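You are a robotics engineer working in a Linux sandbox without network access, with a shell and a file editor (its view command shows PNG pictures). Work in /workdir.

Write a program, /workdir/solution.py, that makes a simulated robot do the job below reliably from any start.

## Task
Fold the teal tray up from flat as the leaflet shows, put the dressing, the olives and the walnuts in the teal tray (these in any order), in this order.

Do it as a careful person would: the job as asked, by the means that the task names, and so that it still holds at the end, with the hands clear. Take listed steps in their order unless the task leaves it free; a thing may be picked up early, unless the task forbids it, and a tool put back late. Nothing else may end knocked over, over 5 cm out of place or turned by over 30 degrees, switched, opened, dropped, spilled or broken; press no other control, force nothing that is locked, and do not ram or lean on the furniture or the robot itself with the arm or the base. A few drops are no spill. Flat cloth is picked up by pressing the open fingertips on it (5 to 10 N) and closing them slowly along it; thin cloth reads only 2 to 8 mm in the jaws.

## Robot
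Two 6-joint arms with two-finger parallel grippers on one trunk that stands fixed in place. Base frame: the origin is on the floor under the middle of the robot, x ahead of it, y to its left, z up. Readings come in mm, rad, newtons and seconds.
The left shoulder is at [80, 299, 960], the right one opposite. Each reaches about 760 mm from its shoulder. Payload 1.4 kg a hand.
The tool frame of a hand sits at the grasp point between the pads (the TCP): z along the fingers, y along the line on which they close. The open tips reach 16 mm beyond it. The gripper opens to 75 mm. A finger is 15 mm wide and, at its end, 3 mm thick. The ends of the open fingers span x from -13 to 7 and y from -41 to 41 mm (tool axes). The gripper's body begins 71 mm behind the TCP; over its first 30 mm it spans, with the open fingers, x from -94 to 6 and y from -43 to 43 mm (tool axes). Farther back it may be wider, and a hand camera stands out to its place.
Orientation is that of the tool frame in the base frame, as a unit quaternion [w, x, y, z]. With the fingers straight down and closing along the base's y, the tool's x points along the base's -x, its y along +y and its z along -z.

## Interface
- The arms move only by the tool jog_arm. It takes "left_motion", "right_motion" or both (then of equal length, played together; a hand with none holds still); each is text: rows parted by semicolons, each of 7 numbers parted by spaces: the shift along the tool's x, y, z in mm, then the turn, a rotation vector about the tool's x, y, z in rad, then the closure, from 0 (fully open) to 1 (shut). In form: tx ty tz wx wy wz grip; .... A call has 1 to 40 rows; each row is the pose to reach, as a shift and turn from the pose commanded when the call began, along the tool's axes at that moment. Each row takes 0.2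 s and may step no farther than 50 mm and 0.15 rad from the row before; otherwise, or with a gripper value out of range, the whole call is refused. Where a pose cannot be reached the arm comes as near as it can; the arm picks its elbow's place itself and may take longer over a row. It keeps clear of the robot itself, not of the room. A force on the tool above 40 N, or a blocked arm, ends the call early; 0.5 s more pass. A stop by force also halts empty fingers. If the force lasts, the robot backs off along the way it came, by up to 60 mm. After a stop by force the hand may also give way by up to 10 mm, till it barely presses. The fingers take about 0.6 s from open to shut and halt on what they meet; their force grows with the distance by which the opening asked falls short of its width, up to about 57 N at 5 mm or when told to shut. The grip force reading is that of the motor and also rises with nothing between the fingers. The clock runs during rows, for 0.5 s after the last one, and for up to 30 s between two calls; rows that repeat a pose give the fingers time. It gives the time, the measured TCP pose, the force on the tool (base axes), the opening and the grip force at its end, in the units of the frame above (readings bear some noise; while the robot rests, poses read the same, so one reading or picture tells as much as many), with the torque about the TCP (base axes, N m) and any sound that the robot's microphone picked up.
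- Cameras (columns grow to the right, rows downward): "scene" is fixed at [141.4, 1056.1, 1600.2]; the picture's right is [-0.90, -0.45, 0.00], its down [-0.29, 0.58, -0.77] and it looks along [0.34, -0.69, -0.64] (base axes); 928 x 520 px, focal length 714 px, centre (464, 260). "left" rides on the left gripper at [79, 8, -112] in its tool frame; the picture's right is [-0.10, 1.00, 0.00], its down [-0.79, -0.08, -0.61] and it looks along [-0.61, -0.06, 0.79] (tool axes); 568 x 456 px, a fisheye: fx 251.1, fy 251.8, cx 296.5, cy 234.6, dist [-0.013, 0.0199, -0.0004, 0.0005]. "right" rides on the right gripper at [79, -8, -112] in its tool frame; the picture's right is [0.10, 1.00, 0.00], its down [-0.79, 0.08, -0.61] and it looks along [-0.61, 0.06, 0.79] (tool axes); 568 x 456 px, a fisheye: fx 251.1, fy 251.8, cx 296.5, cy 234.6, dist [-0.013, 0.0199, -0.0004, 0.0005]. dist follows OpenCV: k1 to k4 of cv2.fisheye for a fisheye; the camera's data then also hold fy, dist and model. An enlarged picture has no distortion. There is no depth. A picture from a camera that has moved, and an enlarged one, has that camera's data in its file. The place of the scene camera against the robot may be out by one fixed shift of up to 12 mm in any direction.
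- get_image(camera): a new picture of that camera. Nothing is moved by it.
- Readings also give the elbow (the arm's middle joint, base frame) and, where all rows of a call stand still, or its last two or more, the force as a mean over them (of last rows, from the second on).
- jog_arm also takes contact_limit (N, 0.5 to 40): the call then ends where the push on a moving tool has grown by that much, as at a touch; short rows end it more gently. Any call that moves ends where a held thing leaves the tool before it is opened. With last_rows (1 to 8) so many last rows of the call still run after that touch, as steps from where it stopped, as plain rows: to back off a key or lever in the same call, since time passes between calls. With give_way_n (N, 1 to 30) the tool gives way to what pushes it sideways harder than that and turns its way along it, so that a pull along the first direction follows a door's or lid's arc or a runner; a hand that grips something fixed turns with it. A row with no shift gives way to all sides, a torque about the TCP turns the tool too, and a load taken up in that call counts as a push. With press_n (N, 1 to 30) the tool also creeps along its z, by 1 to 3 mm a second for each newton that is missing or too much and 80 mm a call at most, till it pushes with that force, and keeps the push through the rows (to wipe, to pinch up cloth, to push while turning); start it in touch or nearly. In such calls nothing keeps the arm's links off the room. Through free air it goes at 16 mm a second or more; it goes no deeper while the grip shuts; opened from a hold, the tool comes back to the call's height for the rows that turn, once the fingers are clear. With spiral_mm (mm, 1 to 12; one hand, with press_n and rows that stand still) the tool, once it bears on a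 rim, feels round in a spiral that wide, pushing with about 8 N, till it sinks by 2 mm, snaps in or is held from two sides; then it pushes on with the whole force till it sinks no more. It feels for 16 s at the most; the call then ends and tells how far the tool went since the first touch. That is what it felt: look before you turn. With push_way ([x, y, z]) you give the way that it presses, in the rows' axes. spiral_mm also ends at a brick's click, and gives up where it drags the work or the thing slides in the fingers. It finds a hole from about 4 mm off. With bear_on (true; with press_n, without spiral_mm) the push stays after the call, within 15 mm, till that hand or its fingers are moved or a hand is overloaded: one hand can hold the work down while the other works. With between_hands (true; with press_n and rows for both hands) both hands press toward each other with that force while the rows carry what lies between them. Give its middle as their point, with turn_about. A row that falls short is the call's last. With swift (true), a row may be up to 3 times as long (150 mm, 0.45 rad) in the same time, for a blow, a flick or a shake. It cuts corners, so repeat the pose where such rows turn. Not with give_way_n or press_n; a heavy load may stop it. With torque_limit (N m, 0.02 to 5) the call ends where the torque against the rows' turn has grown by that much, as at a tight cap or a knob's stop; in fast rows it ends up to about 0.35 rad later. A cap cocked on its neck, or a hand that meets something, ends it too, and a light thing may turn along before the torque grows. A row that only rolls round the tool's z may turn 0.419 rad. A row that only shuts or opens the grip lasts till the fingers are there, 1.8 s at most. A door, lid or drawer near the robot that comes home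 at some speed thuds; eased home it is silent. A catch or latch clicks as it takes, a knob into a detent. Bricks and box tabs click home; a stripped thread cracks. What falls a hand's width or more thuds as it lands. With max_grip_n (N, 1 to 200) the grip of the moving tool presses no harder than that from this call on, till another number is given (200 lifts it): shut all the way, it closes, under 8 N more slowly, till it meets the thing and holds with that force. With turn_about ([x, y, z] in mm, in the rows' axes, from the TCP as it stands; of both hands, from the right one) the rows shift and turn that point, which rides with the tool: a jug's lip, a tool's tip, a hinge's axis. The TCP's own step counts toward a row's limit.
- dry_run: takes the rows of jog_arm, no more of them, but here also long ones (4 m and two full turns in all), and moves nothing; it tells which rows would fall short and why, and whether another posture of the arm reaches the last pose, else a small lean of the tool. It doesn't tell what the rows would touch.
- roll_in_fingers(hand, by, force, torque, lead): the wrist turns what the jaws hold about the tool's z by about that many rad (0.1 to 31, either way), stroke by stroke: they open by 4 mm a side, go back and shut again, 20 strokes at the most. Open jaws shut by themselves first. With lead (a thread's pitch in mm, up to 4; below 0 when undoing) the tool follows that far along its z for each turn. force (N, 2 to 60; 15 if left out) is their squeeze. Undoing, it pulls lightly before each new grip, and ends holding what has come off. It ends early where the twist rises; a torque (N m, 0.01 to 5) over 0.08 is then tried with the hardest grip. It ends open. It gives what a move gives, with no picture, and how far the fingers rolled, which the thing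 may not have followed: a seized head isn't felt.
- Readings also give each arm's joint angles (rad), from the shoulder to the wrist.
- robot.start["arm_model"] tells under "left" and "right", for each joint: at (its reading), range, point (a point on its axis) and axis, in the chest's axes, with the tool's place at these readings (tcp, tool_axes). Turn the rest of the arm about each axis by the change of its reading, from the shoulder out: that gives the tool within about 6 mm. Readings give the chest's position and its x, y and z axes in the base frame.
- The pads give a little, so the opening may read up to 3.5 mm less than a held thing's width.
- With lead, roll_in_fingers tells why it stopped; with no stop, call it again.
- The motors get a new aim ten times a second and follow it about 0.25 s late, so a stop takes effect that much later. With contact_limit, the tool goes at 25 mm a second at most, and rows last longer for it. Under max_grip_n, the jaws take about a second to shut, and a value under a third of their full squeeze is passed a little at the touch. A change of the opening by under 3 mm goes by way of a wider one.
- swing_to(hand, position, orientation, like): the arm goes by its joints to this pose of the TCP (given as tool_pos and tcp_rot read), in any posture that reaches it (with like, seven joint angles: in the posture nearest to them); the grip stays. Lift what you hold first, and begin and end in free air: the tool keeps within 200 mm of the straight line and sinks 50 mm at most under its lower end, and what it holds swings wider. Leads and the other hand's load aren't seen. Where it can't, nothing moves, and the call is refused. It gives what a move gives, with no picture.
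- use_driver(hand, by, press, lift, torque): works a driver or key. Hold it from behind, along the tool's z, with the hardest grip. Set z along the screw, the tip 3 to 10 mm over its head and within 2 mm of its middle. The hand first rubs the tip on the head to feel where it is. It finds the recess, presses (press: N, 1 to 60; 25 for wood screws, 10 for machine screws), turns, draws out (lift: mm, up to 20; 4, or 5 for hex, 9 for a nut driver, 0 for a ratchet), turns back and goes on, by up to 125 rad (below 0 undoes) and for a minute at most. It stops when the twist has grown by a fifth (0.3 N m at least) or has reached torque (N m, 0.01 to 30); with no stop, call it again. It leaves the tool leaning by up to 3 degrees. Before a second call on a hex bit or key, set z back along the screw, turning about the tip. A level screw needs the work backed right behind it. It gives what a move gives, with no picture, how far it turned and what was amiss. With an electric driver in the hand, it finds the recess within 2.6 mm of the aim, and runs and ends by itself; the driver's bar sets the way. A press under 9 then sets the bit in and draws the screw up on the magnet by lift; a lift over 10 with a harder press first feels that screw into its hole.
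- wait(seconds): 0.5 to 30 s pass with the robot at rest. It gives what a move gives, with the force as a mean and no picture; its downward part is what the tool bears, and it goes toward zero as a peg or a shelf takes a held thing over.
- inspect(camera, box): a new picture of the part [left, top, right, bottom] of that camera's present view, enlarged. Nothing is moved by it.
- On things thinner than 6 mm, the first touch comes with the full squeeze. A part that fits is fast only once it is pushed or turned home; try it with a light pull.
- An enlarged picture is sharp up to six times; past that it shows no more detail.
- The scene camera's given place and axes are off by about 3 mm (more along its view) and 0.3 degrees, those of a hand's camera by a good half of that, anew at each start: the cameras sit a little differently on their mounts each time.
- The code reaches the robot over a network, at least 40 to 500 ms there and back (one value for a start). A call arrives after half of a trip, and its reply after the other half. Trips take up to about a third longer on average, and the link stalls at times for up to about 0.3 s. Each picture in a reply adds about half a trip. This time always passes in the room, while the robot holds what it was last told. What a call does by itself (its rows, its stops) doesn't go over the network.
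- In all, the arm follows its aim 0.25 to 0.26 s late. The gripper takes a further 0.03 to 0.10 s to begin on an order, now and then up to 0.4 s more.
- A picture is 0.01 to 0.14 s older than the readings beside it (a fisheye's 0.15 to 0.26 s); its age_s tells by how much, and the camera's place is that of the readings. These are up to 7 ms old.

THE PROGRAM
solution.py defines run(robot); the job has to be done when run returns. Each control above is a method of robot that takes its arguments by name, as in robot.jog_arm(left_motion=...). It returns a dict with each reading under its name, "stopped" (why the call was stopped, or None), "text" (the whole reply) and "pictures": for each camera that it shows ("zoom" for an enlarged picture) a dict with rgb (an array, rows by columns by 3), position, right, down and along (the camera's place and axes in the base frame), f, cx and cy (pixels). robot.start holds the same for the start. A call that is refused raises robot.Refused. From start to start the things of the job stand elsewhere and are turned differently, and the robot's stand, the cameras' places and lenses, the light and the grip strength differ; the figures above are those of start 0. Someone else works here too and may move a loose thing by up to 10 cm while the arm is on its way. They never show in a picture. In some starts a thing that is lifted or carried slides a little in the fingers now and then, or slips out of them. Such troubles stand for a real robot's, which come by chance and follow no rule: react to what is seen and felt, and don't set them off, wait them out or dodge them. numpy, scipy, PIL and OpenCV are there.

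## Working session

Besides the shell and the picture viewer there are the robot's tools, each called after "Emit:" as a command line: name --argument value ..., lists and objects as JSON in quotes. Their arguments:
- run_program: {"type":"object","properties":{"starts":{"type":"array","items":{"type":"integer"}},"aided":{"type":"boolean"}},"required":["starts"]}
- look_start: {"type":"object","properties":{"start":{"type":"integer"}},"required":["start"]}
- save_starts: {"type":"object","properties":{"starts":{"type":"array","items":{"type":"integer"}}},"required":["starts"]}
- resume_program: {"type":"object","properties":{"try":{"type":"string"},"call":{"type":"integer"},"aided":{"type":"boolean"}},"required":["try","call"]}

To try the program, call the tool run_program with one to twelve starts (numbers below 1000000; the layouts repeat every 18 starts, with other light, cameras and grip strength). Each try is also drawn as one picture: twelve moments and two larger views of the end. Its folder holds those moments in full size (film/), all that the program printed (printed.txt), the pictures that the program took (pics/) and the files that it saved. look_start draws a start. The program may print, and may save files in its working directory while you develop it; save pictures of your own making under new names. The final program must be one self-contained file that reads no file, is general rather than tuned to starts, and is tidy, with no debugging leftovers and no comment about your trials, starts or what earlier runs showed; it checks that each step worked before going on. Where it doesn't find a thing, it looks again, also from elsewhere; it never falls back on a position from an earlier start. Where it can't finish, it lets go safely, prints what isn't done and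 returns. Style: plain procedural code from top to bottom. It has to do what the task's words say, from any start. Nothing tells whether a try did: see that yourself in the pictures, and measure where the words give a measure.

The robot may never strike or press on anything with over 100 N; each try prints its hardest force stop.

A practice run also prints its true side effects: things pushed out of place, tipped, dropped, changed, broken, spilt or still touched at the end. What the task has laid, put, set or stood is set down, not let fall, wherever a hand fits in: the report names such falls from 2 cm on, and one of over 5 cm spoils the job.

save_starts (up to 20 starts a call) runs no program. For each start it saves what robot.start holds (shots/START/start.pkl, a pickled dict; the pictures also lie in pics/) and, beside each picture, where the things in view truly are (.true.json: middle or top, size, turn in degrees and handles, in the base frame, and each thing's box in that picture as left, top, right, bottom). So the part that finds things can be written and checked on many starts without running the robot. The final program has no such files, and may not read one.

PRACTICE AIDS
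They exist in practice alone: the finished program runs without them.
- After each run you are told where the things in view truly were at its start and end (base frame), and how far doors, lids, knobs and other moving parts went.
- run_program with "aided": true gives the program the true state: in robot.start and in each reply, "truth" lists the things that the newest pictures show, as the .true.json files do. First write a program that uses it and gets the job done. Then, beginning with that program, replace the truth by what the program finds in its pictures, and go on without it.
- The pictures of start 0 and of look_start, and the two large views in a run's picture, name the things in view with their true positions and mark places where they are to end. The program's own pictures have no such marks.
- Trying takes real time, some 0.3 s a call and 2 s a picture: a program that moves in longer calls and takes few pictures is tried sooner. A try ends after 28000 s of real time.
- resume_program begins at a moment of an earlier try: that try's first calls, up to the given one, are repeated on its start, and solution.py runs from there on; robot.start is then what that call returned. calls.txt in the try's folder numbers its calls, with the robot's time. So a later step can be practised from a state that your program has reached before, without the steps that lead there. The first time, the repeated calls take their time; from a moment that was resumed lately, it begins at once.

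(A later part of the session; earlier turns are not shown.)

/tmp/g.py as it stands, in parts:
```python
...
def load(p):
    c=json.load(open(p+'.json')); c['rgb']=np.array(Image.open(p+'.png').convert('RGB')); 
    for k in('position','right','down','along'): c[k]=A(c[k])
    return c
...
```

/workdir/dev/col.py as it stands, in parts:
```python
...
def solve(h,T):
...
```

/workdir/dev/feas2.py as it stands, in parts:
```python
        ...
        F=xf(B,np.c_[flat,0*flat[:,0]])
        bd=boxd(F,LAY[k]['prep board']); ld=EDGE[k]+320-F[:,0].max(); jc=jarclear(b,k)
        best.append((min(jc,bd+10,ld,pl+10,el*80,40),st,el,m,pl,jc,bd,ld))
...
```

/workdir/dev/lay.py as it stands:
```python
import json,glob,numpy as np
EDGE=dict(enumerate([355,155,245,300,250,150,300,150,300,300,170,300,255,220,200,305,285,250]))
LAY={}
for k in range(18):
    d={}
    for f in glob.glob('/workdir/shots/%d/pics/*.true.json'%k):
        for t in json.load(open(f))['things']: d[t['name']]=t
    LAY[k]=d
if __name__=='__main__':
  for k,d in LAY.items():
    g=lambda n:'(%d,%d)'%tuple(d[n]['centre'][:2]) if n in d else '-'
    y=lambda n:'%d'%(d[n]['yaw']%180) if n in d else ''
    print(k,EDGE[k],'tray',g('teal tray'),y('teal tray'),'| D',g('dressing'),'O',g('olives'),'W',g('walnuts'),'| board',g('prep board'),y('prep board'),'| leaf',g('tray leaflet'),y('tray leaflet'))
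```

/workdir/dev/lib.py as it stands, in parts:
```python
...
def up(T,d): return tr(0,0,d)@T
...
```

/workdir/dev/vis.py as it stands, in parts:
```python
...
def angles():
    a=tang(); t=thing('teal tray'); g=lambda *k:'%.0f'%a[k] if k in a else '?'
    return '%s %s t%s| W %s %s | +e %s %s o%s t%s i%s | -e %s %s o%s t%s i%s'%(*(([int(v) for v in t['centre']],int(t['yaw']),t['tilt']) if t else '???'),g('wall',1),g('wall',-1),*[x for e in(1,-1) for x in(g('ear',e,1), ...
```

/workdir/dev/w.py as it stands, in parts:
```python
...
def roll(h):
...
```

View /tmp/a.png

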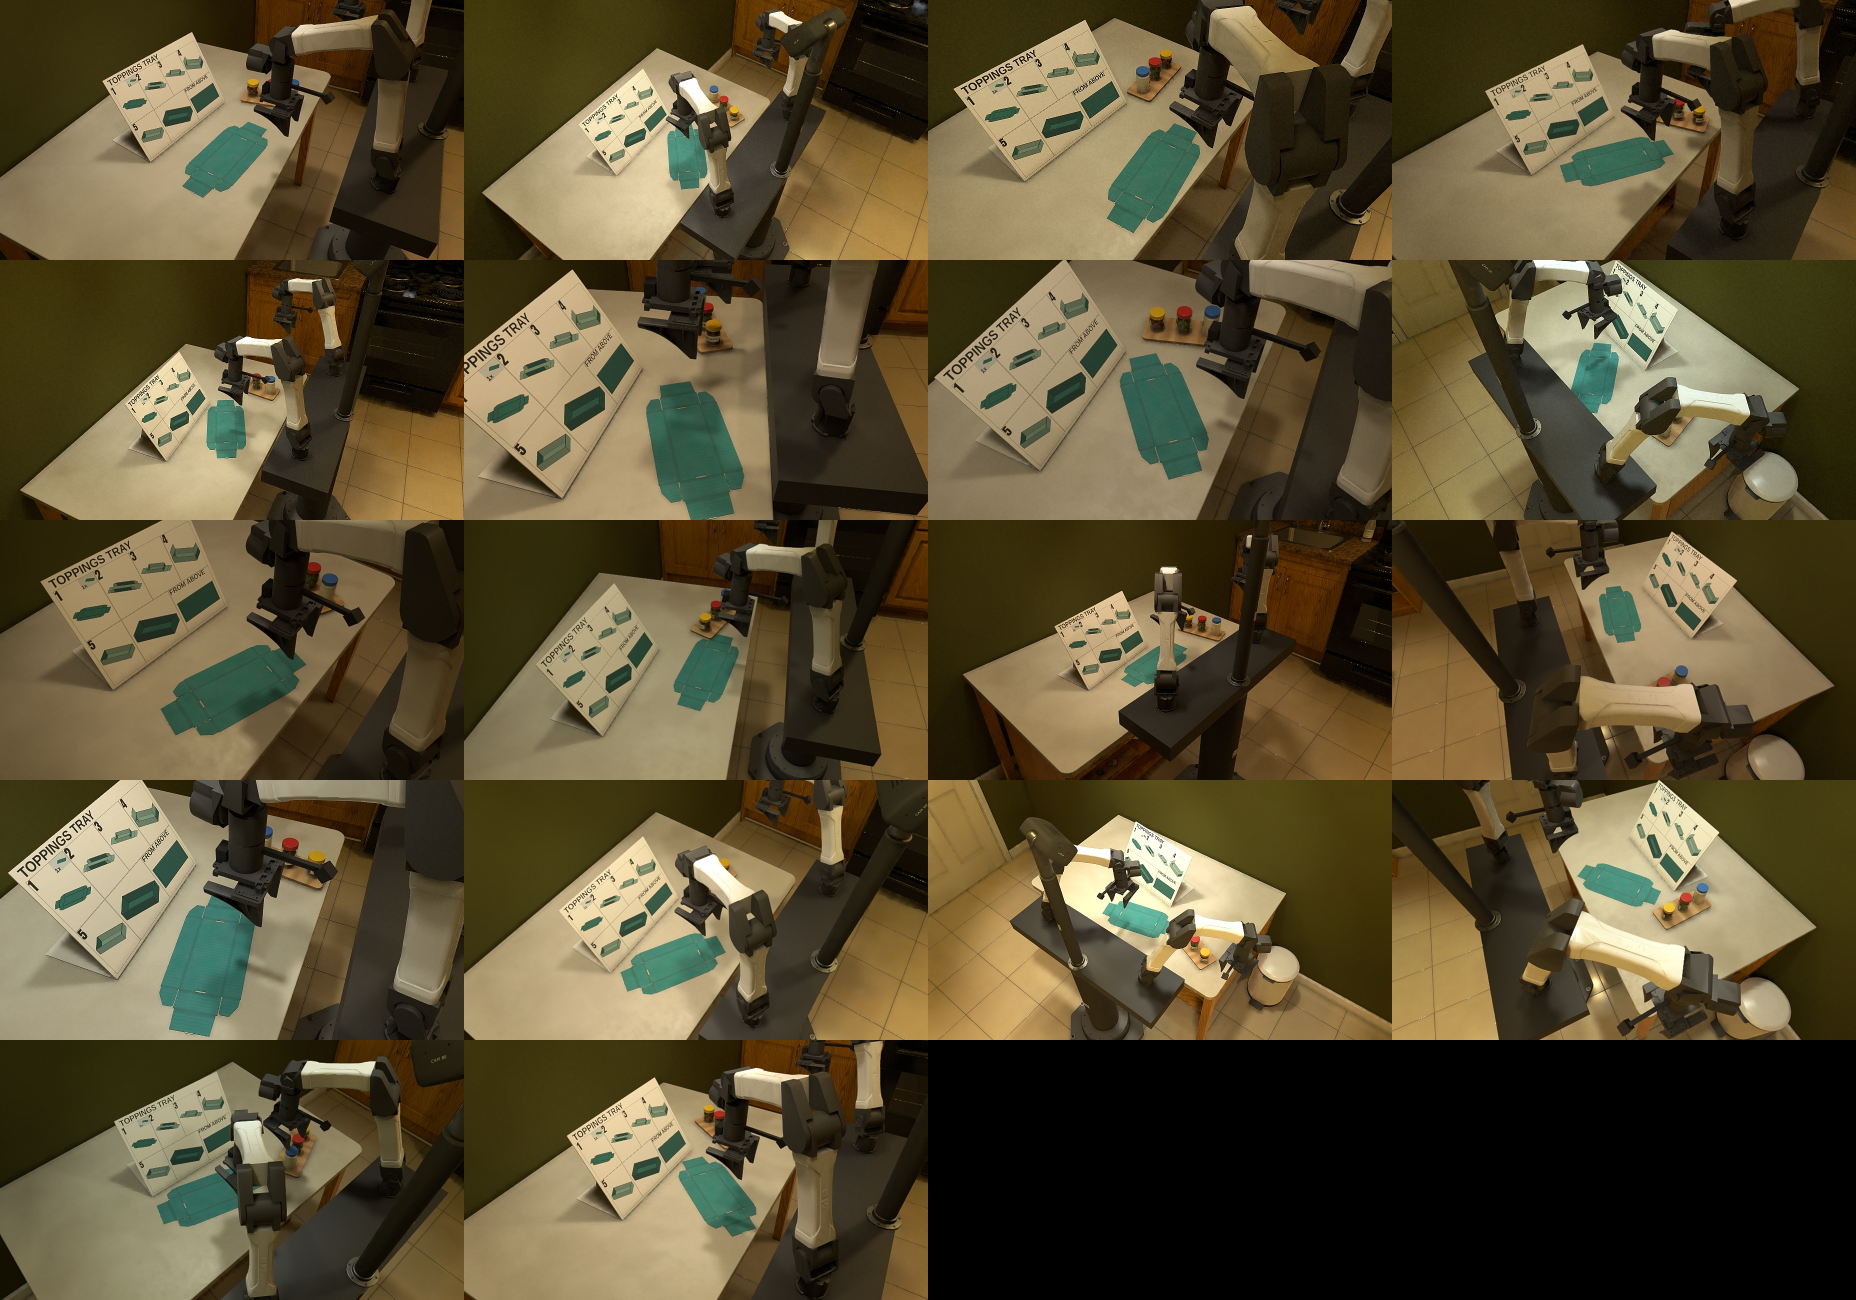

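View /tmp/b.png

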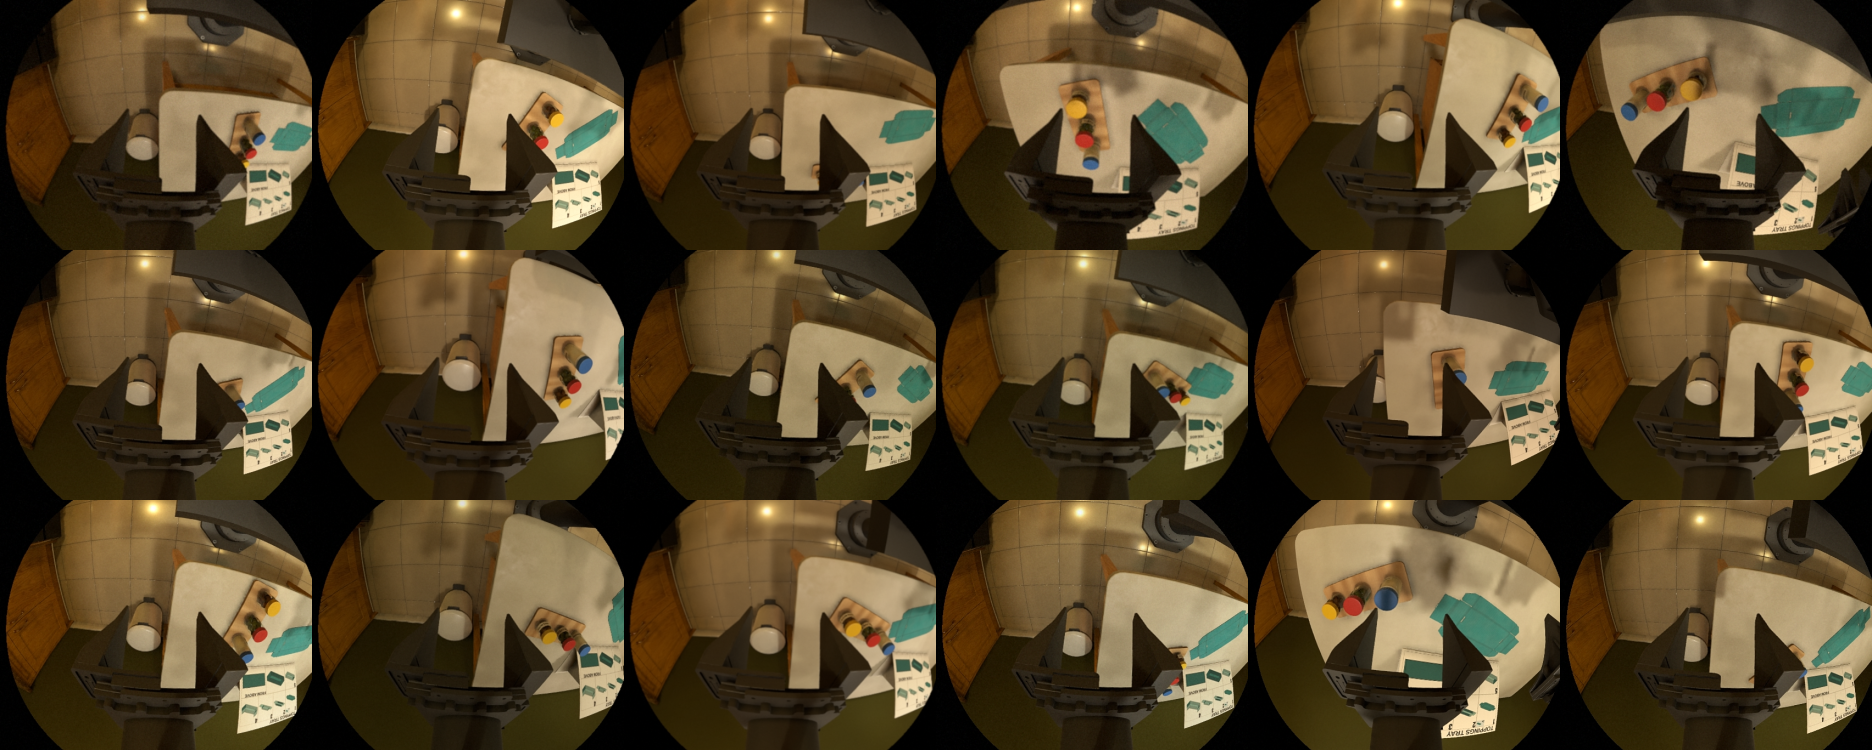

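```bash
mkdir -p /workdir/src && cd /workdir/src && cat > p0.py <<'E'
"""Fold the teal tray up from its flat blank, then stand the three jars in it.

Lengths are in mm, angles in degrees, forces in N; a pose is a 4 x 4 matrix.
The tray's frame lies on the table under the middle of its floor: u runs along
the tray to the robot's left, v across it toward the robot, z up.  The hands are
soft and not quite where they read, so each keeps its own estimate of that
frame, renewed through its own camera just before it touches anything.
"""
import re
from types import SimpleNamespace

import cv2
import numpy as np
from scipy.spatial.transform import Rotation

TABLE = 740.0                       # height of the table top
CARD = 1.5                          # thickness of the card
HANDS = ('left', 'right')
OTHER = {'left': 'right', 'right': 'left'}
END = {'left': 1, 'right': -1}      # the sign of u on each hand's side
FAR, NEAR = ('wall', -1), ('wall', 1)
WALLS = [FAR, NEAR]
JOINTS = [0, 1, 3, 4, 5, 6]         # those of the seven readings that move
STIFFNESS = np.array([400, 400, 400, 17, 15, 11]) * 1000.0     # N mm per rad
HEEL = np.array([4, 0, 16.5])       # lowest corner of a leaning fingertip
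TIP = np.array([-2.5, 0, 16.5])     # middle of the fingertip's end

S = SimpleNamespace()               # the robot and what is known of the room


# ---------------------------------------------------------------- geometry

def vec(*values):
    return np.array(values, float)


def cos_sin(degrees):
    return np.cos(np.radians(degrees)), np.sin(np.radians(degrees))


def rotation(vector):
    return cv2.Rodrigues(np.array(vector, float))[0]


def rotation_vector(matrix):
    return Rotation.from_matrix(matrix).as_rotvec()


def rot_x(degrees):
    return rotation([np.radians(degrees), 0, 0])


def rot_y(degrees):
    return rotation([0, np.radians(degrees), 0])


def rot_z(degrees):
    return rotation([0, 0, np.radians(degrees)])


def pose(position=(0, 0, 0), axes=np.eye(3)):
    result = np.eye(4)
    result[:3, :3], result[:3, 3] = axes, position
    return result


def inv(matrix):
    return np.linalg.inv(matrix)


def apply(frame, points):
    return np.asarray(points, float) @ frame[:3, :3].T + frame[:3, 3]


def turned_about(point, axes):
    point = np.asarray(point, float)
    return pose(point - axes @ point, axes)


def raised(frame, height):
    return pose([0, 0, height]) @ frame


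def on_table(x, y, yaw):
    return pose([x, y, TABLE], rot_z(yaw))


def yaw_of(frame):
    return np.degrees(np.arctan2(frame[1, 0], frame[0, 0]))


def gap_between(a, b):
    """Distance (mm) and angle (rad) from one pose to another."""
    return (np.linalg.norm(b[:3, 3] - a[:3, 3]),
            np.linalg.norm(rotation_vector(a[:3, :3].T @ b[:3, :3])))


def blend(a, b, part):
    turn = rotation_vector(a[:3, :3].T @ b[:3, :3])
    return pose(a[:3, 3] + (b[:3, 3] - a[:3, 3]) * part, a[:3, :3] @ rotation(turn * part))


def lean(azimuth, tilt):
    """Tool axes with the fingers tilted from straight down toward an azimuth, camera beneath."""
    return rot_z(azimuth) @ rot_y(-tilt) @ np.diag([-1.0, 1.0, -1.0])


def from_end(hand, tilt):
    """Tool axes, in the tray's frame, of a hand that leans in from its own end."""
    return lean(90 + 90 * END[hand], tilt)


def placed(position, axes, point):
    """The tool pose that puts a point of the tool at a position."""
    return pose(np.asarray(position, float) - axes @ point, axes)


# -------------------------------------------------------------------- arms

def read_arm(model, chest):
    axes = np.array(model['axis'])[JOINTS]
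    tool_axes = Rotation.from_matrix(np.array(model['tool_axes']).T).as_matrix()
    return SimpleNamespace(
        at=np.array(model['at'])[JOINTS], limits=np.array(model['range'])[JOINTS],
        points=np.array(model['point'])[JOINTS] + chest,
        axes=axes / np.linalg.norm(axes, axis=1, keepdims=True),
        tool=pose(np.array(model['tcp']) + chest, tool_axes))


def forward(hand, joints):
    """The tool pose at these joint angles, with a point on each joint's axis and its direction."""
    arm, moved, points, axes = S.arm[hand], np.eye(4), [], []
    for point, axis, change in zip(arm.points, arm.axes, joints - arm.at):
        points.append(apply(moved, point))
        axes.append(moved[:3, :3] @ axis)
        moved = turned_about(points[-1], rotation(axes[-1] * change)) @ moved
    return moved @ arm.tool, np.array(points), np.array(axes)


def solve_joints(hand, target):
    """Joint angles for a tool pose, and by how much they miss it."""
    joints = np.array(S.reading[hand + '_joint angles'])[JOINTS]
    for _ in range(60):
        tool, points, axes = forward(hand, joints)
        error = np.r_[target[:3, 3] - tool[:3, 3],
                      200 * rotation_vector(target[:3, :3] @ tool[:3, :3].T)]
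        if np.linalg.norm(error) < 0.05:
            break
        slope = np.r_[np.cross(axes, tool[:3, 3] - points).T, 200 * axes.T]
        change = np.linalg.solve(slope.T @ slope + 25 * np.eye(6), slope.T @ error)
        change *= min(1, 0.4 / np.abs(change).max())
        joints = np.clip(joints + change, *S.arm[hand].limits.T)
    return joints, np.linalg.norm(error)


def in_reach(hand, target, elbow=0.4):
    joints, miss = solve_joints(hand, target)
    return miss < 1 and joints[2] > elbow


def loaded(hand, target, force, point):
    """The command that leaves the soft arm at a pose while a tool point pushes with a force."""
    joints, _ = solve_joints(hand, target)
    tool, points, axes = forward(hand, joints)
    torque = np.cross(axes, apply(tool, point) - points) @ force
    return forward(hand, joints + torque / STIFFNESS)[0] @ inv(tool) @ target


def azimuth_to(hand, position):
    way = np.asarray(position)[:2] - S.arm[hand].points[0, :2]
    return np.degrees(np.arctan2(way[1], way[0]))


def took(reply):
    if 'left_tool_pos' in reply:
        S.reading = reply
    S.clicks += 'click' in reply['text']
    note('reply', reply)
    return reply


def measured(hand):
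    w, x, y, z = S.reading[hand + '_tcp_rot']
    return pose(S.reading[hand + '_tool_pos'], Rotation.from_quat([x, y, z, w]).as_matrix())


def finger_gap(hand):
    return S.reading[hand + '_finger_gap']


def dwell(seconds):
    took(S.robot.wait(seconds=seconds))


def play(rows, **options):
    """Send rows of (pose, closure) for one or both hands; False if they were cut short."""
    count, first = len(next(iter(rows.values()))), 0
    while first < count:
        last = first + 1
        while last < min(count, first + 40) and all(
                gap_between(S.command[hand], rows[hand][last][0])[1] < 1.2 for hand in rows):
            last += 1
        motions = {}
        for hand in rows:
            lines = []
            for target, closure in rows[hand][first:last]:
                change = inv(S.command[hand]) @ target
                lines.append('%.2f %.2f %.2f %.5f %.5f %.5f %.3f' % (
                    *change[:3, 3], *rotation_vector(change[:3, :3]), closure))
            motions[hand + '_motion'] = '; '.join(lines)
        reply = took(S.robot.jog_arm(**motions, **options))
        short = re.search(r'out of reach.*?row (\d+)', reply['text'])
        for hand in rows:
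            row = min(last, first + int(short.group(1))) if short else last
            S.command[hand], S.closure[hand] = rows[hand][row - 1]
            if reply['stopped']:
                S.command[hand] = measured(hand)
        if short or reply['stopped']:
            return False
        first = last
    return True


def move(paths, step=49, hold=0, **options):
    """Take hands through poses, or (pose, closure) pairs, in rows of at most step mm."""
    rows = {hand: [(S.command[hand], S.closure[hand])] for hand in paths}
    for index in range(max(map(len, paths.values()))):
        legs, count = {}, 1
        for hand, path in paths.items():
            start, goal = rows[hand][-1], path[min(index, len(path) - 1)]
            legs[hand] = start, goal if isinstance(goal, tuple) else (goal, start[1])
            distance, angle = gap_between(start[0], legs[hand][1][0])
            count = max(count, int(np.ceil(max(distance / step, angle / 0.14))))
        for part in np.arange(1, count + 1) / count:
            for hand, (start, goal) in legs.items():
                rows[hand].append((blend(start[0], goal[0], part),
                                   start[1] + (goal[1] - start[1]) * part))
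    return play({hand: r[1:] + r[-1:] * hold for hand, r in rows.items()}, **options)


def glide(hand, *path, closure=None, speed=45):
    """A free move through poses that starts and ends softly; speed is in mm a row."""
    path = [S.command[hand], *path]
    gaps = [gap_between(a, b) for a, b in zip(path, path[1:])]
    along = np.cumsum([0] + [max(distance, 330 * angle, 1e-3) for distance, angle in gaps])
    count, rows = int(np.ceil(along[-1] * 1.5 / speed)) + 1, []
    for part in np.arange(1, count + 1) / count:
        done = along[-1] * part * part * (3 - 2 * part)
        i = min(np.searchsorted(along, done, 'right') - 1, len(gaps) - 1)
        rows.append((blend(path[i], path[i + 1], (done - along[i]) / (along[i + 1] - along[i])),
                     S.closure[hand] if closure is None else closure))
    return move({hand: rows}, hold=2)


def set_fingers(hand, closure, hold=2, **options):
    return move({hand: [(S.command[hand], closure)]}, hold=hold, **options)


E
cat > p1.py <<'E'
# ---------------------------------------------------------- seeing the tray

def hinge(point, axis, degrees):
    return turned_about([*point, CARD / 2], rotation(vec(*axis) * np.radians(degrees)))


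def panels(angles):
    """Each panel's pose in the tray's frame at these crease angles, and its outline when flat."""
    result = [(np.eye(4), [(105.3, 46), (-105.3, 46), (-105.3, -46), (105.3, -46)])]
    ear = [(103, 48.3), (141, 48.3), (145, 52.3), (145, 70.5), (120, 85.5), (103, 86.5)]
    flap = [('outer', [(105.3, 47), (147.4, 47), (147.4, -47), (105.3, -47)]),
            ('top', [(147.4, 44), (152.1, 44), (152.1, -44), (147.4, -44)]),
            ('inner', [(152.1, 44), (192.8, 41), (192.8, -41), (152.1, -44)])]
    for side in (1, -1):
        wall = hinge((0, 46 * side), (side, 0, 0), angles.get(('wall', side), 0))
        result.append((wall, np.multiply([(103, 46), (103, 88), (-103, 88), (-103, 46)], (1, side))))
        for end in (1, -1):
            crease = hinge((103 * end, 0), (0, -end, 0), angles.get(('ear', end, side), 0))
            result.append((wall @ crease, np.multiply(ear, (end, side))))
    for end in (1, -1):
        frame = np.eye(4)
        for name, outline in flap:
            frame = frame @ hinge((outline[0][0] * end, 0), (0, -end, 0), angles.get((name, end), 0))
            result.append((frame, np.multiply(outline, (end, 1))))
    return [(frame, np.array(outline, float)) for frame, outline in result]


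def outline_samples():
    """Points round each flat panel, the directions along and out of its edge, and its number."""
    points, along, outward, numbers = [], [], [], []
    for number, (_, outline) in enumerate(panels({})):
        for a, b in zip(outline, np.roll(outline, -1, 0)):
            length = np.linalg.norm(b - a)
            if length < 6:
                continue
            way = (b - a) / length
            normal = vec(way[1], -way[0])
            normal *= np.sign(normal @ (a - outline.mean(0)))
            for distance in np.linspace(2, length - 2, max(2, int(length / 4))):
                points.append([*(a + way * distance), CARD / 2])
                along.append([*way, 0])
                outward.append([*normal, 0])
                numbers.append(number)
    return np.array(points), np.array(along), np.array(outward), np.array(numbers)


OUTLINE = outline_samples()


def prepare(picture):
    """A picture with its camera's pose and the masks that the searches use."""
    rgb = picture['rgb'].astype(np.float32)
    red, green, blue = cv2.split(cv2.GaussianBlur(rgb, (0, 0), 1.0))
    teal = (green > 1.28 * red + 5) & (blue > 0.95 * red + 3) & (blue < 1.15 * green)
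    light = ~teal & (green > 0.75 * np.median(green[teal])) if teal.any() else ~teal
    axes = np.stack([picture['right'], picture['down'], picture['along']], 1)
    return SimpleNamespace(
        lens=picture, pose=pose(picture['position'], Rotation.from_matrix(axes).as_matrix()),
        rgb=cv2.GaussianBlur(rgb, (0, 0), 0.6),
        teal=teal.astype(np.float32), light=light.astype(np.float32))


def take_picture(camera):
    return prepare(took(S.robot.get_image(camera=camera))['pictures'][camera])


def project(view, points):
    x, y, z = np.moveaxis(apply(inv(view.pose), points), -1, 0)
    lens = view.lens
    if lens.get('model') == 'fisheye':
        radius = np.hypot(x, y) + 1e-9
        angle = np.arctan2(radius, z)
        scale = angle * np.polyval([*lens['dist'][::-1], 1], angle ** 2) / radius
    else:
        scale = 1 / np.maximum(z, 1)
    return np.stack([lens['cx'] + lens['f'] * x * scale,
                     lens['cy'] + lens.get('fy', lens['f']) * y * scale], -1)


def sample(image, pixels):
    return cv2.remap(image, pixels.astype(np.float32), None, cv2.INTER_LINEAR)


def silhouette(view, tray, angles):
    mask = np.zeros(view.teal.shape, np.uint8)
    for frame, outline in panels(angles):
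        rim = np.linspace(outline, np.roll(outline, -1, 0), 8, endpoint=False, axis=1).reshape(-1, 2)
        for z in (0, CARD):
            pixels = project(view, apply(tray @ frame, np.c_[rim, np.full(len(rim), z)]))
            cv2.fillPoly(mask, [np.clip(pixels * 16, -3e4, 3e4).astype(np.int32)], 1, shift=4)
    return mask.astype(np.float32)


def panel_points(tray, angles, points, numbers):
    frames = np.array([tray @ frame for frame, _ in panels(angles)])[numbers]
    return np.einsum('nij,nj->ni', frames[:, :3, :3], points) + frames[:, :3, 3]


def match_edges(view, tray, angles, reach):
    """Points on the model's silhouette, each with the teal edge found across it within reach."""
    points, along, outward, numbers = OUTLINE
    world = panel_points(tray, angles, points, numbers)
    pixels = project(view, world)
    along, outward, upward = (project(view, panel_points(tray, angles, points + way, numbers)) - pixels
                              for way in (along, outward, vec(0, 0, 1)))
    normals = np.c_[along[:, 1], -along[:, 0]] / (np.linalg.norm(along, axis=1, keepdims=True) + 1e-9)
    normals *= np.sign((normals * outward).sum(1, keepdims=True))
    face = np.sign((normals * upward).sum(1, keepdims=True)) * CARD / 2
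    points, pixels = points + face * [0, 0, 1], pixels + face * upward

    mask = silhouette(view, tray, angles)
    scale = view.lens['f'] / np.linalg.norm(world - view.pose[:3, 3], axis=1)
    keep = (sample(mask, (pixels - 4 * normals)[None])[0] > 0.5) & (apply(inv(view.pose), world)[:, 2] > 10)
    for distance in (2.5, 4, 6):
        keep &= sample(mask, (pixels + normals * distance * np.maximum(1, 0.8 * scale)[:, None])[None])[0] < 0.01
    points, numbers, pixels, normals = points[keep], numbers[keep], pixels[keep], normals[keep]
    if not keep.any():
        return points, numbers, pixels, normals

    margin = max(3, round(2.5 * np.median(scale[keep])))
    offsets = np.arange(-reach - margin - 2, reach + margin + 2.1)
    lines = pixels[:, None] + offsets[:, None] * normals[:, None]
    teal, colour = sample(view.teal, lines) > 0.5, sample(view.rgb, lines)
    red, green = colour[..., 0], colour[..., 1]
    i = np.arange(margin + 2, len(offsets) - margin - 2)
    inner, outer = i - margin, i + margin
    rise = red[:, outer] - red[:, inner]
    is_edge = (teal[:, inner] & teal[:, inner - 1] & ~teal[:, outer] & ~teal[:, outer + 1]
               & (red[:, outer] > 1.45 * red[:, inner] + 6) & (green[:, outer] > 0.8 * green[:, inner]))
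    score = np.minimum(red[:, i + 1] - red[:, i - 1], rise) / (red[:, outer] + 1)
    score *= is_edge * (1 - 0.5 * np.abs(offsets[i]) / reach)
    around, line = i[score.argmax(1), None] + np.arange(-2, 3), np.arange(len(points))[:, None]
    weight = np.maximum(red[line, around + 1] - red[line, around - 1], 0) ** 2 + 1e-6
    pixels = pixels + normals * ((weight * offsets[around]).sum(1) / weight.sum(1))[:, None]
    keep = score.max(1) > 0.08
    return points[keep], numbers[keep], pixels[keep], normals[keep]


def fit_tray(view, guess, angles, free=()):
    """Fit the tray's pose, and the crease angles named in free, to the teal edges of a picture."""
    spread = np.r_[30, 30, 10, 0.08, 0.08, 0.2, [25] * len(free)]

    def state(x):
        x = x * spread
        return (pose(x[:3]) @ turned_about(guess[:3, 3], rotation(x[3:6])) @ guess,
                {**angles, **{name: angles.get(name, 0) + d for name, d in zip(free, x[6:])}})

    def misses(x):
        return ((project(view, panel_points(*state(x), points, numbers)) - pixels) * normals).sum(1)

    x, unit = np.zeros(len(spread)), np.eye(len(spread))
    for reach in (40, 30, 20, 12, 8, 5, 4, 3):
        points, numbers, pixels, normals = match_edges(view, *state(x), reach)
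        if len(points) < 8:
            return SimpleNamespace(tray=guess, angles=angles, edges=0, overlap=0)
        miss = misses(x)
        slope = np.stack([(misses(x + 1e-3 * way) - miss) / 1e-3 for way in unit], 1)
        change = np.zeros(len(x))
        for width in np.maximum(0.7, reach / vec(1, 2, 4, 5, 5)):
            weight = 1 / (2 * width * (1 + ((miss + slope @ change) / width) ** 2)) ** 2
            normal = slope.T @ (slope * weight[:, None]) + unit
            change = np.linalg.solve(normal, -slope.T @ (weight * miss) - x)
        x = x + change
    tray, fitted = state(x)
    mask = silhouette(view, tray, fitted)
    band = cv2.dilate(mask, np.ones((31, 31), np.uint8)) - mask
    right = (mask * view.teal).sum()
    wrong = (mask * view.light).sum() + (band * view.teal).sum()
    return SimpleNamespace(tray=tray, angles=fitted, edges=int((np.abs(misses(x)) < 1.5).sum()),
                           overlap=right / (right + wrong + 1),
                           doubt=dict(zip(free, 25 * np.sqrt(np.diag(inv(normal)))[6:])))


def search_tray(view, centre, angles, span, turn):
    """The pose, within a span and a turn of centre, where the tray's shape covers teal best."""
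    card = panel_points(np.eye(4), angles, OUTLINE[0] - 6 * OUTLINE[2], OUTLINE[3])[::4]
    hull = cv2.convexHull(card[:, :2].astype(np.float32))[:, 0]
    ways = np.stack(cos_sin(np.arange(0, 360, 10)), 1)
    ring = np.c_[np.r_[hull + 35 * hull / np.linalg.norm(hull, axis=1, keepdims=True),
                       ways * (np.abs(hull).max(0) + 70)], np.zeros(len(hull) + len(ways))]
    steps = np.arange(-span, span + 1, 15.0)
    places = np.stack(np.meshgrid(steps, steps, 0), -1).reshape(-1, 1, 3)
    gain, best = cv2.GaussianBlur(view.teal - view.light, (0, 0), 3), (-np.inf, centre)
    for yaw in np.arange(-turn, turn + 1, 10):
        inside, outside = (project(view, apply(centre, places + p @ rot_z(yaw).T)) for p in (card, ring))
        score = sample(gain, inside).mean(1) - sample(view.teal, outside).mean(1)
        if score.max() > best[0]:
            best = score.max(), centre @ pose(places[score.argmax(), 0], rot_z(yaw))
    return best[1]


def levelling(view, tray):
    """The correction of a camera's pose that brings the tray it sees flat onto the table."""
    wrist = view.pose[:3, 3]
    turn = turned_about(wrist, rotation(np.cross(tray[:3, 2], [0, 0, 1])))
    return raised(turn, TABLE - apply(turn, tray[:3, 3])[2])


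def find_table_edge(view, tray):
    """The x of the table's front edge, or the nearest x seen if the table runs on past it."""
    x, y = np.meshgrid(np.arange(120, tray[0, 3] - 95, 2), np.arange(-260, 261, 10))
    best, edge = 0.2, x[0, 0]
    for slope in np.arange(-0.1, 0.11, 0.02):
        pixels = project(view, np.stack([x + slope * y, tray[1, 3] + y, TABLE + 0 * x], -1))
        blue = sample(view.rgb[..., 2], pixels)
        seen = sample(np.ones_like(view.teal), pixels) > 0.99
        step = np.log((blue[:, 8:] + 8) / (blue[:, :-8] + 8)) * seen[:, :-8] * (blue[:, :-8] > 3)
        step = np.convolve(np.median(step, 0), np.ones(5) / 5, 'same')
        if step.max() > best:
            best, edge = step.max(), x[0, step.argmax() + 4]
    return edge


E
cat > t_start.py <<'E'
import pickle,sys,time,json
def note(*a): pass
for f in('p0','p1'): exec(open(f'/workdir/src/{f}.py').read())
sys.path.append('/workdir/dev'); from lay import LAY,EDGE
np.set_printoptions(precision=1,suppress=True,linewidth=200)
for s in range(18):
    st=pickle.load(open(f'/workdir/shots/{s}/start.pkl','rb')); t=LAY[s]['teal tray']; o=[]
    for cam in('left','right'):
        v=prepare(st['pictures'][cam]); t0=time.time()
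        g=search_tray(v,on_table(450,150,90),{},300,90); f=fit_tray(v,g,{})
        D=levelling(v,f.tray); L=D@f.tray; v.pose=D@v.pose
        o.append('n%3d ov%.2f tilt%4.1f raw%s lev%s yaw%4.1f edge%4.0f'%(f.edges,f.overlap,np.degrees(np.arccos(f.tray[2,2])),np.round(f.tray[:3,3]-[*t['centre'][:2],740]).astype(int),np.round(L[:2,3]-t['centre'][:2]).astype(int),(yaw_of(L)-t['yaw']+90)%180-90,find_table_edge(v,L)-EDGE[s]))
    print(s,' | '.join(o),'%.1fs'%(time.time()-t0))
E
python3 t_start.py
```

```text
0 n157 ov0.95 tilt 0.7 raw[1 3 1] lev[1 7] yaw 2.0 edge   1 | n216 ov0.87 tilt 1.1 raw[-53  15 -13] lev[-55  22] yaw 4.9 edge-235 0.5s
1 n220 ov0.94 tilt 2.2 raw[  0 -10   4] lev[2 4] yaw 0.6 edge  53 | n225 ov0.88 tilt 3.3 raw[ 43 -34 -13] lev[ 31 -17] yaw-3.6 edge  81 0.4s
2 n209 ov0.95 tilt 2.4 raw[-7 -8 -2] lev[5 2] yaw-0.1 edge  61 | n228 ov0.88 tilt 1.5 raw[-20   4  -1] lev[-29   6] yaw 2.7 edge  29 0.4s
3 n182 ov0.95 tilt 2.2 raw[-7 -6 -6] lev[ 6 -5] yaw-1.8 edge  10 | n163 ov0.93 tilt 2.9 raw[-8 12  7] lev[-2 -3] yaw 0.4 edge   0 0.5s
4 n217 ov0.96 tilt 3.8 raw[-14   4  -5] lev[ 6 -3] yaw-6.1 edge -36 | n118 ov0.88 tilt 2.4 raw[-13 -21  -6] lev[  0 -17] yaw 2.5 edge-130 0.5s
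5 n242 ov0.96 tilt 3.9 raw[-15   1   1] lev[9 2] yaw 1.1 edge -30 | n214 ov0.93 tilt 2.5 raw[12  5  8] lev[20 -7] yaw-2.9 edge  24 0.5s
6 n184 ov0.93 tilt 2.7 raw[  3 -15   6] lev[-4 -2] yaw-0.7 edge   2 | n221 ov0.87 tilt 2.0 raw[ -8 -13 -13] lev[-8 -1] yaw 0.0 edge   0 0.5s
7 n237 ov0.96 tilt 0.8 raw[ 1 -1 -2] lev[-4  0] yaw-4.0 edge -30 | n 77 ov0.78 tilt 0.6 raw[-24   5   1] lev[-26   3] yaw 1.7 edge -30 0.5s
8 n204 ov0.95 tilt 1.3 raw[ 8 -9  2] lev[ 1 -7] yaw-1.8 edge   6 | n239 ov0.88 tilt 3.2 raw[12  2 -1] lev[32 -5] yaw-2.3 edge  38 0.4s
9 n206 ov0.94 tilt 4.4 raw[-15   3  -2] lev[9 7] yaw 0.9 edge  12 | n220 ov0.89 tilt 1.4 raw[ 19 -14 -15] lev[18 -5] yaw-1.3 edge  22 0.4s
10 n203 ov0.96 tilt 0.6 raw[ 5 -4  3] lev[ 3 -1] yaw 1.2 edge -10 | n228 ov0.89 tilt 3.4 raw[-17 -24 -20] lev[-27  -5] yaw 1.7 edge -18 0.4s
11 n196 ov0.93 tilt 2.6 raw[12 -8  4] lev[-4 -3] yaw 0.1 edge   0 | n173 ov0.89 tilt 0.8 raw[-18   0 -12] lev[-20   4] yaw 1.3 edge-180 0.4s
12 n208 ov0.96 tilt 1.8 raw[-5  9 -2] lev[3 2] yaw 1.5 edge   5 | n176 ov0.91 tilt 2.4 raw[-6 22 10] lev[-5  8] yaw 1.1 edge-135 0.4s
13 n213 ov0.95 tilt 4.2 raw[ 11 -17   7] lev[-11  -2] yaw 1.1 edge -26 | n113 ov0.89 tilt 1.2 raw[ 15 -23  -5] lev[ 17 -17] yaw-1.3 edge-100 0.4s
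14 n217 ov0.95 tilt 1.8 raw[ 0  4 -2] lev[ 7 -3] yaw-1.7 edge  14 | n172 ov0.91 tilt 1.8 raw[-43  -8 -12] lev[-41   3] yaw 3.9 edge -80 0.4s
15 n176 ov0.94 tilt 0.4 raw[ 2  7 -1] lev[4 5] yaw 0.2 edge  -1 | n202 ov0.90 tilt 2.4 raw[-15 -20 -10] lev[-15  -7] yaw 0.4 edge  -7 0.4s
16 n195 ov0.93 tilt 3.8 raw[-13   9 -10] lev[9 8] yaw 0.8 edge -19 | n189 ov0.94 tilt 2.1 raw[15  1  7] lev[ 14 -11] yaw-3.5 edge -15 0.4s
17 n205 ov0.94 tilt 1.9 raw[-6  7 -7] lev[3 1] yaw-0.7 edge   8 | n228 ov0.87 tilt 5.0 raw[ 19 -31 -12] lev[ -5 -14] yaw-0.7 edge   0 0.4s
```

```bash
cd /workdir/src && cat > t_edge.py <<'E'
exec(open('t_start.py').read().split('for s in range')[0])
T=[]
for s in(1,2,4,13,16,9):
    st=pickle.load(open(f'/workdir/shots/{s}/start.pkl','rb'))
    v=prepare(st['pictures']['left']); f=fit_tray(v,search_tray(v,on_table(450,150,90),{},300,90),{})
    D=levelling(v,f.tray); L=D@f.tray; v.pose=D@v.pose
    x,y=np.meshgrid(np.arange(700,50,-2),np.arange(300,-300,-2)+L[1,3],indexing='ij')
    im=sample(v.rgb,project(v,np.stack([x,y,0*x+740],-1))).astype(np.uint8).copy()
    for e,c in((EDGE[s],(255,0,0)),(find_table_edge(v,L),(0,0,255))): cv2.line(im,(100,int((700-e)/2)),(200,int((700-e)/2)),c)
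    T.append(im)
cv2.imwrite('/tmp/a.png',np.hstack(T)[...,::-1])
E
python3 t_edge.py
```

```text
(no output)
```

View /tmp/a.png

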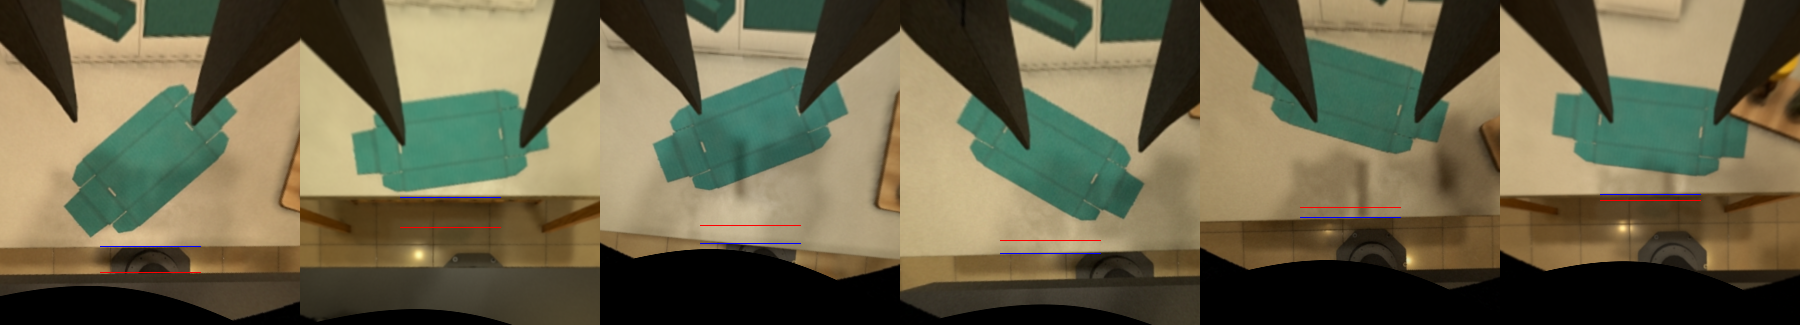

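```bash
cd /workdir/src && sed -i 's/tray\[0, 3\] - 95, 2/tray[0, 3] - 60, 2/' p1.py && sed -i 's/for s in(1,2,4,13,16,9)/for s in(5,7,10,14,0,12)/' t_edge.py && python3 t_edge.py; python3 - <<'E'
exec(open('/workdir/src/t_start.py').read().split('for s in range')[0])
E=[]
for s in range(18):
    st=pickle.load(open(f'/workdir/shots/{s}/start.pkl','rb'))
    v=prepare(st['pictures']['left']); f=fit_tray(v,search_tray(v,on_table(450,150,90),{},300,90),{})
    D=levelling(v,f.tray); L=D@f.tray; v.pose=D@v.pose
    E.append(int(find_table_edge(v,L)-L[0,3]+LAY[s]['teal tray']['centre'][0]))
print(E)
import re
s=open('/workdir/dev/lay.py').read(); open('/workdir/dev/lay.py','w').write(re.sub(r'enumerate\(\[.*?\]\)','enumerate(%s)'%E,s))
E
cd ../dev; sed -i 's/EDGE\[k\]+320/EDGE[k]+360/' feas2.py; python3 feas2.py
```

```text
[355, 206, 300, 303, 208, 111, 305, 123, 305, 303, 156, 304, 257, 204, 206, 300, 257, 255]
0 355 n  0  18 (460, 160, 90) el0.68 m0.38 pl 12 jar 18 bd 14 lf167 || n 11  34 (420, 160, 70) el1.06 m0.78 pl 24 jar 53 bd 31 lf174
1 206 n215  40 (320, 100, 110) el1.71 m0.41 pl 37 jar 48 bd 83 lf125 || n176  40 (320, 80, 70) el1.90 m0.43 pl 31 jar 79 bd 48 lf125
2 300 n 76  40 (420, 60, 110) el1.38 m0.72 pl 30 jar150 bd 80 lf119 || n159  40 (360, 80, 70) el1.73 m0.59 pl 47 jar235 bd201 lf179
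3 303 n 36  37 (420, 140, 100) el1.12 m0.68 pl 27 jar 38 bd 40 lf138 || n 92  40 (360, 120, 70) el1.59 m0.57 pl 46 jar 67 bd 48 lf182
4 208 n125  40 (320, 160, 110) el1.42 m0.42 pl 38 jar 43 bd 61 lf127 || n109  40 (320, 140, 70) el1.66 m0.40 pl 31 jar 67 bd 39 lf127
5 111 n 25  31 (300, 240, 110) el0.92 m0.45 pl 21 jar 72 bd 94 lf 50 || n 23  30 (320, 160, 70) el1.57 m0.41 pl 31 jar 38 bd 30 lf 30
6 305 n 50  38 (420, 120, 100) el1.24 m0.71 pl 28 jar 53 bd 45 lf140 || n133  40 (360, 80, 70) el1.73 m0.59 pl 47 jar113 bd 76 lf184
7 123 n 71  40 (320, 60, 110) el1.87 m0.40 pl 37 jar 70 bd 78 lf 42 || n 53  40 (320, 60, 70) el1.90 m0.46 pl 31 jar109 bd 89 lf 42
8 305 n 34  35 (420, 140, 100) el1.12 m0.68 pl 27 jar 35 bd 32 lf140 || n 99  40 (360, 80, 70) el1.73 m0.59 pl 47 jar 61 bd 37 lf184
9 303 n 12  31 (420, 180, 100) el0.81 m0.54 pl 21 jar 41 bd 23 lf138 || n 75  40 (360, 80, 70) el1.73 m0.59 pl 47 jar 73 bd 41 lf182
10 156 n135  40 (320, 60, 110) el1.87 m0.40 pl 37 jar155 bd172 lf 75 || n104  40 (320, 60, 70) el1.90 m0.46 pl 31 jar205 bd184 lf 75
11 304 n 33  35 (420, 140, 90) el1.14 m0.56 pl 25 jar 42 bd 34 lf156 || n 85  40 (360, 120, 70) el1.59 m0.57 pl 46 jar 53 bd 34 lf183
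12 257 n 94  40 (380, 140, 90) el1.33 m0.57 pl 30 jar 50 bd 58 lf149 || n133  40 (340, 120, 70) el1.67 m0.49 pl 48 jar 55 bd 32 lf156
13 204 n145  40 (320, 80, 110) el1.79 m0.43 pl 37 jar 96 bd 30 lf123 || n125  40 (320, 60, 70) el1.90 m0.46 pl 31 jar110 bd 84 lf123
14 206 n221  40 (320, 60, 110) el1.87 m0.40 pl 37 jar 88 bd 86 lf125 || n176  40 (320, 60, 70) el1.90 m0.46 pl 31 jar140 bd120 lf125
15 300 n 76  40 (420, 60, 110) el1.38 m0.72 pl 30 jar 91 bd 54 lf119 || n159  40 (360, 80, 70) el1.73 m0.59 pl 47 jar216 bd171 lf179
16 257 n139  40 (380, 100, 100) el1.52 m0.65 pl 32 jar 53 bd 65 lf132 || n188  40 (320, 60, 70) el1.90 m0.46 pl 31 jar 82 bd 71 lf176
17 255 n196  40 (360, 60, 100) el1.72 m0.47 pl 42 jar151 bd112 lf150 || n188  40 (320, 60, 70) el1.90 m0.46 pl 31 jar217 bd196 lf174
```

View /tmp/a.png

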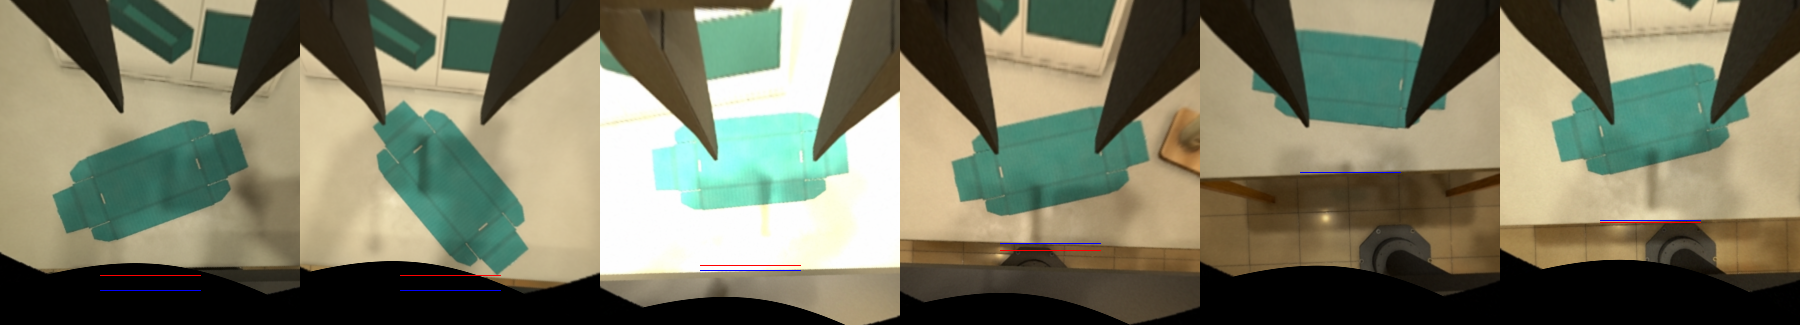

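```bash
cd /workdir/src && python3 - <<'E'
exec(open('/workdir/src/t_start.py').read().split('for s in range')[0])
T=[]
for s in range(18):
    st=pickle.load(open(f'/workdir/shots/{s}/start.pkl','rb'))
    best=None
    for cam in('right','left'):
        v=prepare(st['pictures'][cam]); q=project(v,np.array(LAY[s]['olives']['centre'])+[0,0,20]).astype(int)
        im=np.pad(st['pictures'][cam]['rgb'],((100,100),(100,100),(0,0)))[q[1]+100-65:q[1]+100+65,q[0]+100-65:q[0]+100+65]
        im=im.astype(float); w=np.percentile(v.rgb.reshape(-1,3),90,axis=0)
        sc=((im[...,0]>1.8*im[...,1]+20)|(im[...,2]>im[...,0]+15)&(im[...,2]>1.1*im[...,1])).sum()
        if best is None or sc>best[0]: best=sc,im,w
    print(s,best[2].astype(int),end=' ')
    T.append(cv2.resize(best[1].astype(np.uint8),(300,300),interpolation=cv2.INTER_CUBIC))
cv2.imwrite('/tmp/a.png',np.vstack([np.hstack(T[i:i+6]) for i in range(0,18,6)])[...,::-1])
E
```

```text
0 [173 159 126] 1 [198 169 126] 2 [176 148 105] 3 [185 157 116] 4 [193 168 123] 5 [183 157 116] 6 [187 155 114] 7 [183 157 120] 8 [174 153 107] 9 [187 166 125] 10 [254 254 254] 11 [184 158 115] 12 [192 169 128] 13 [158 138 100] 14 [179 152 112] 15 [185 167 128] 16 [199 175 130] 17 [173 153 114] 
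```

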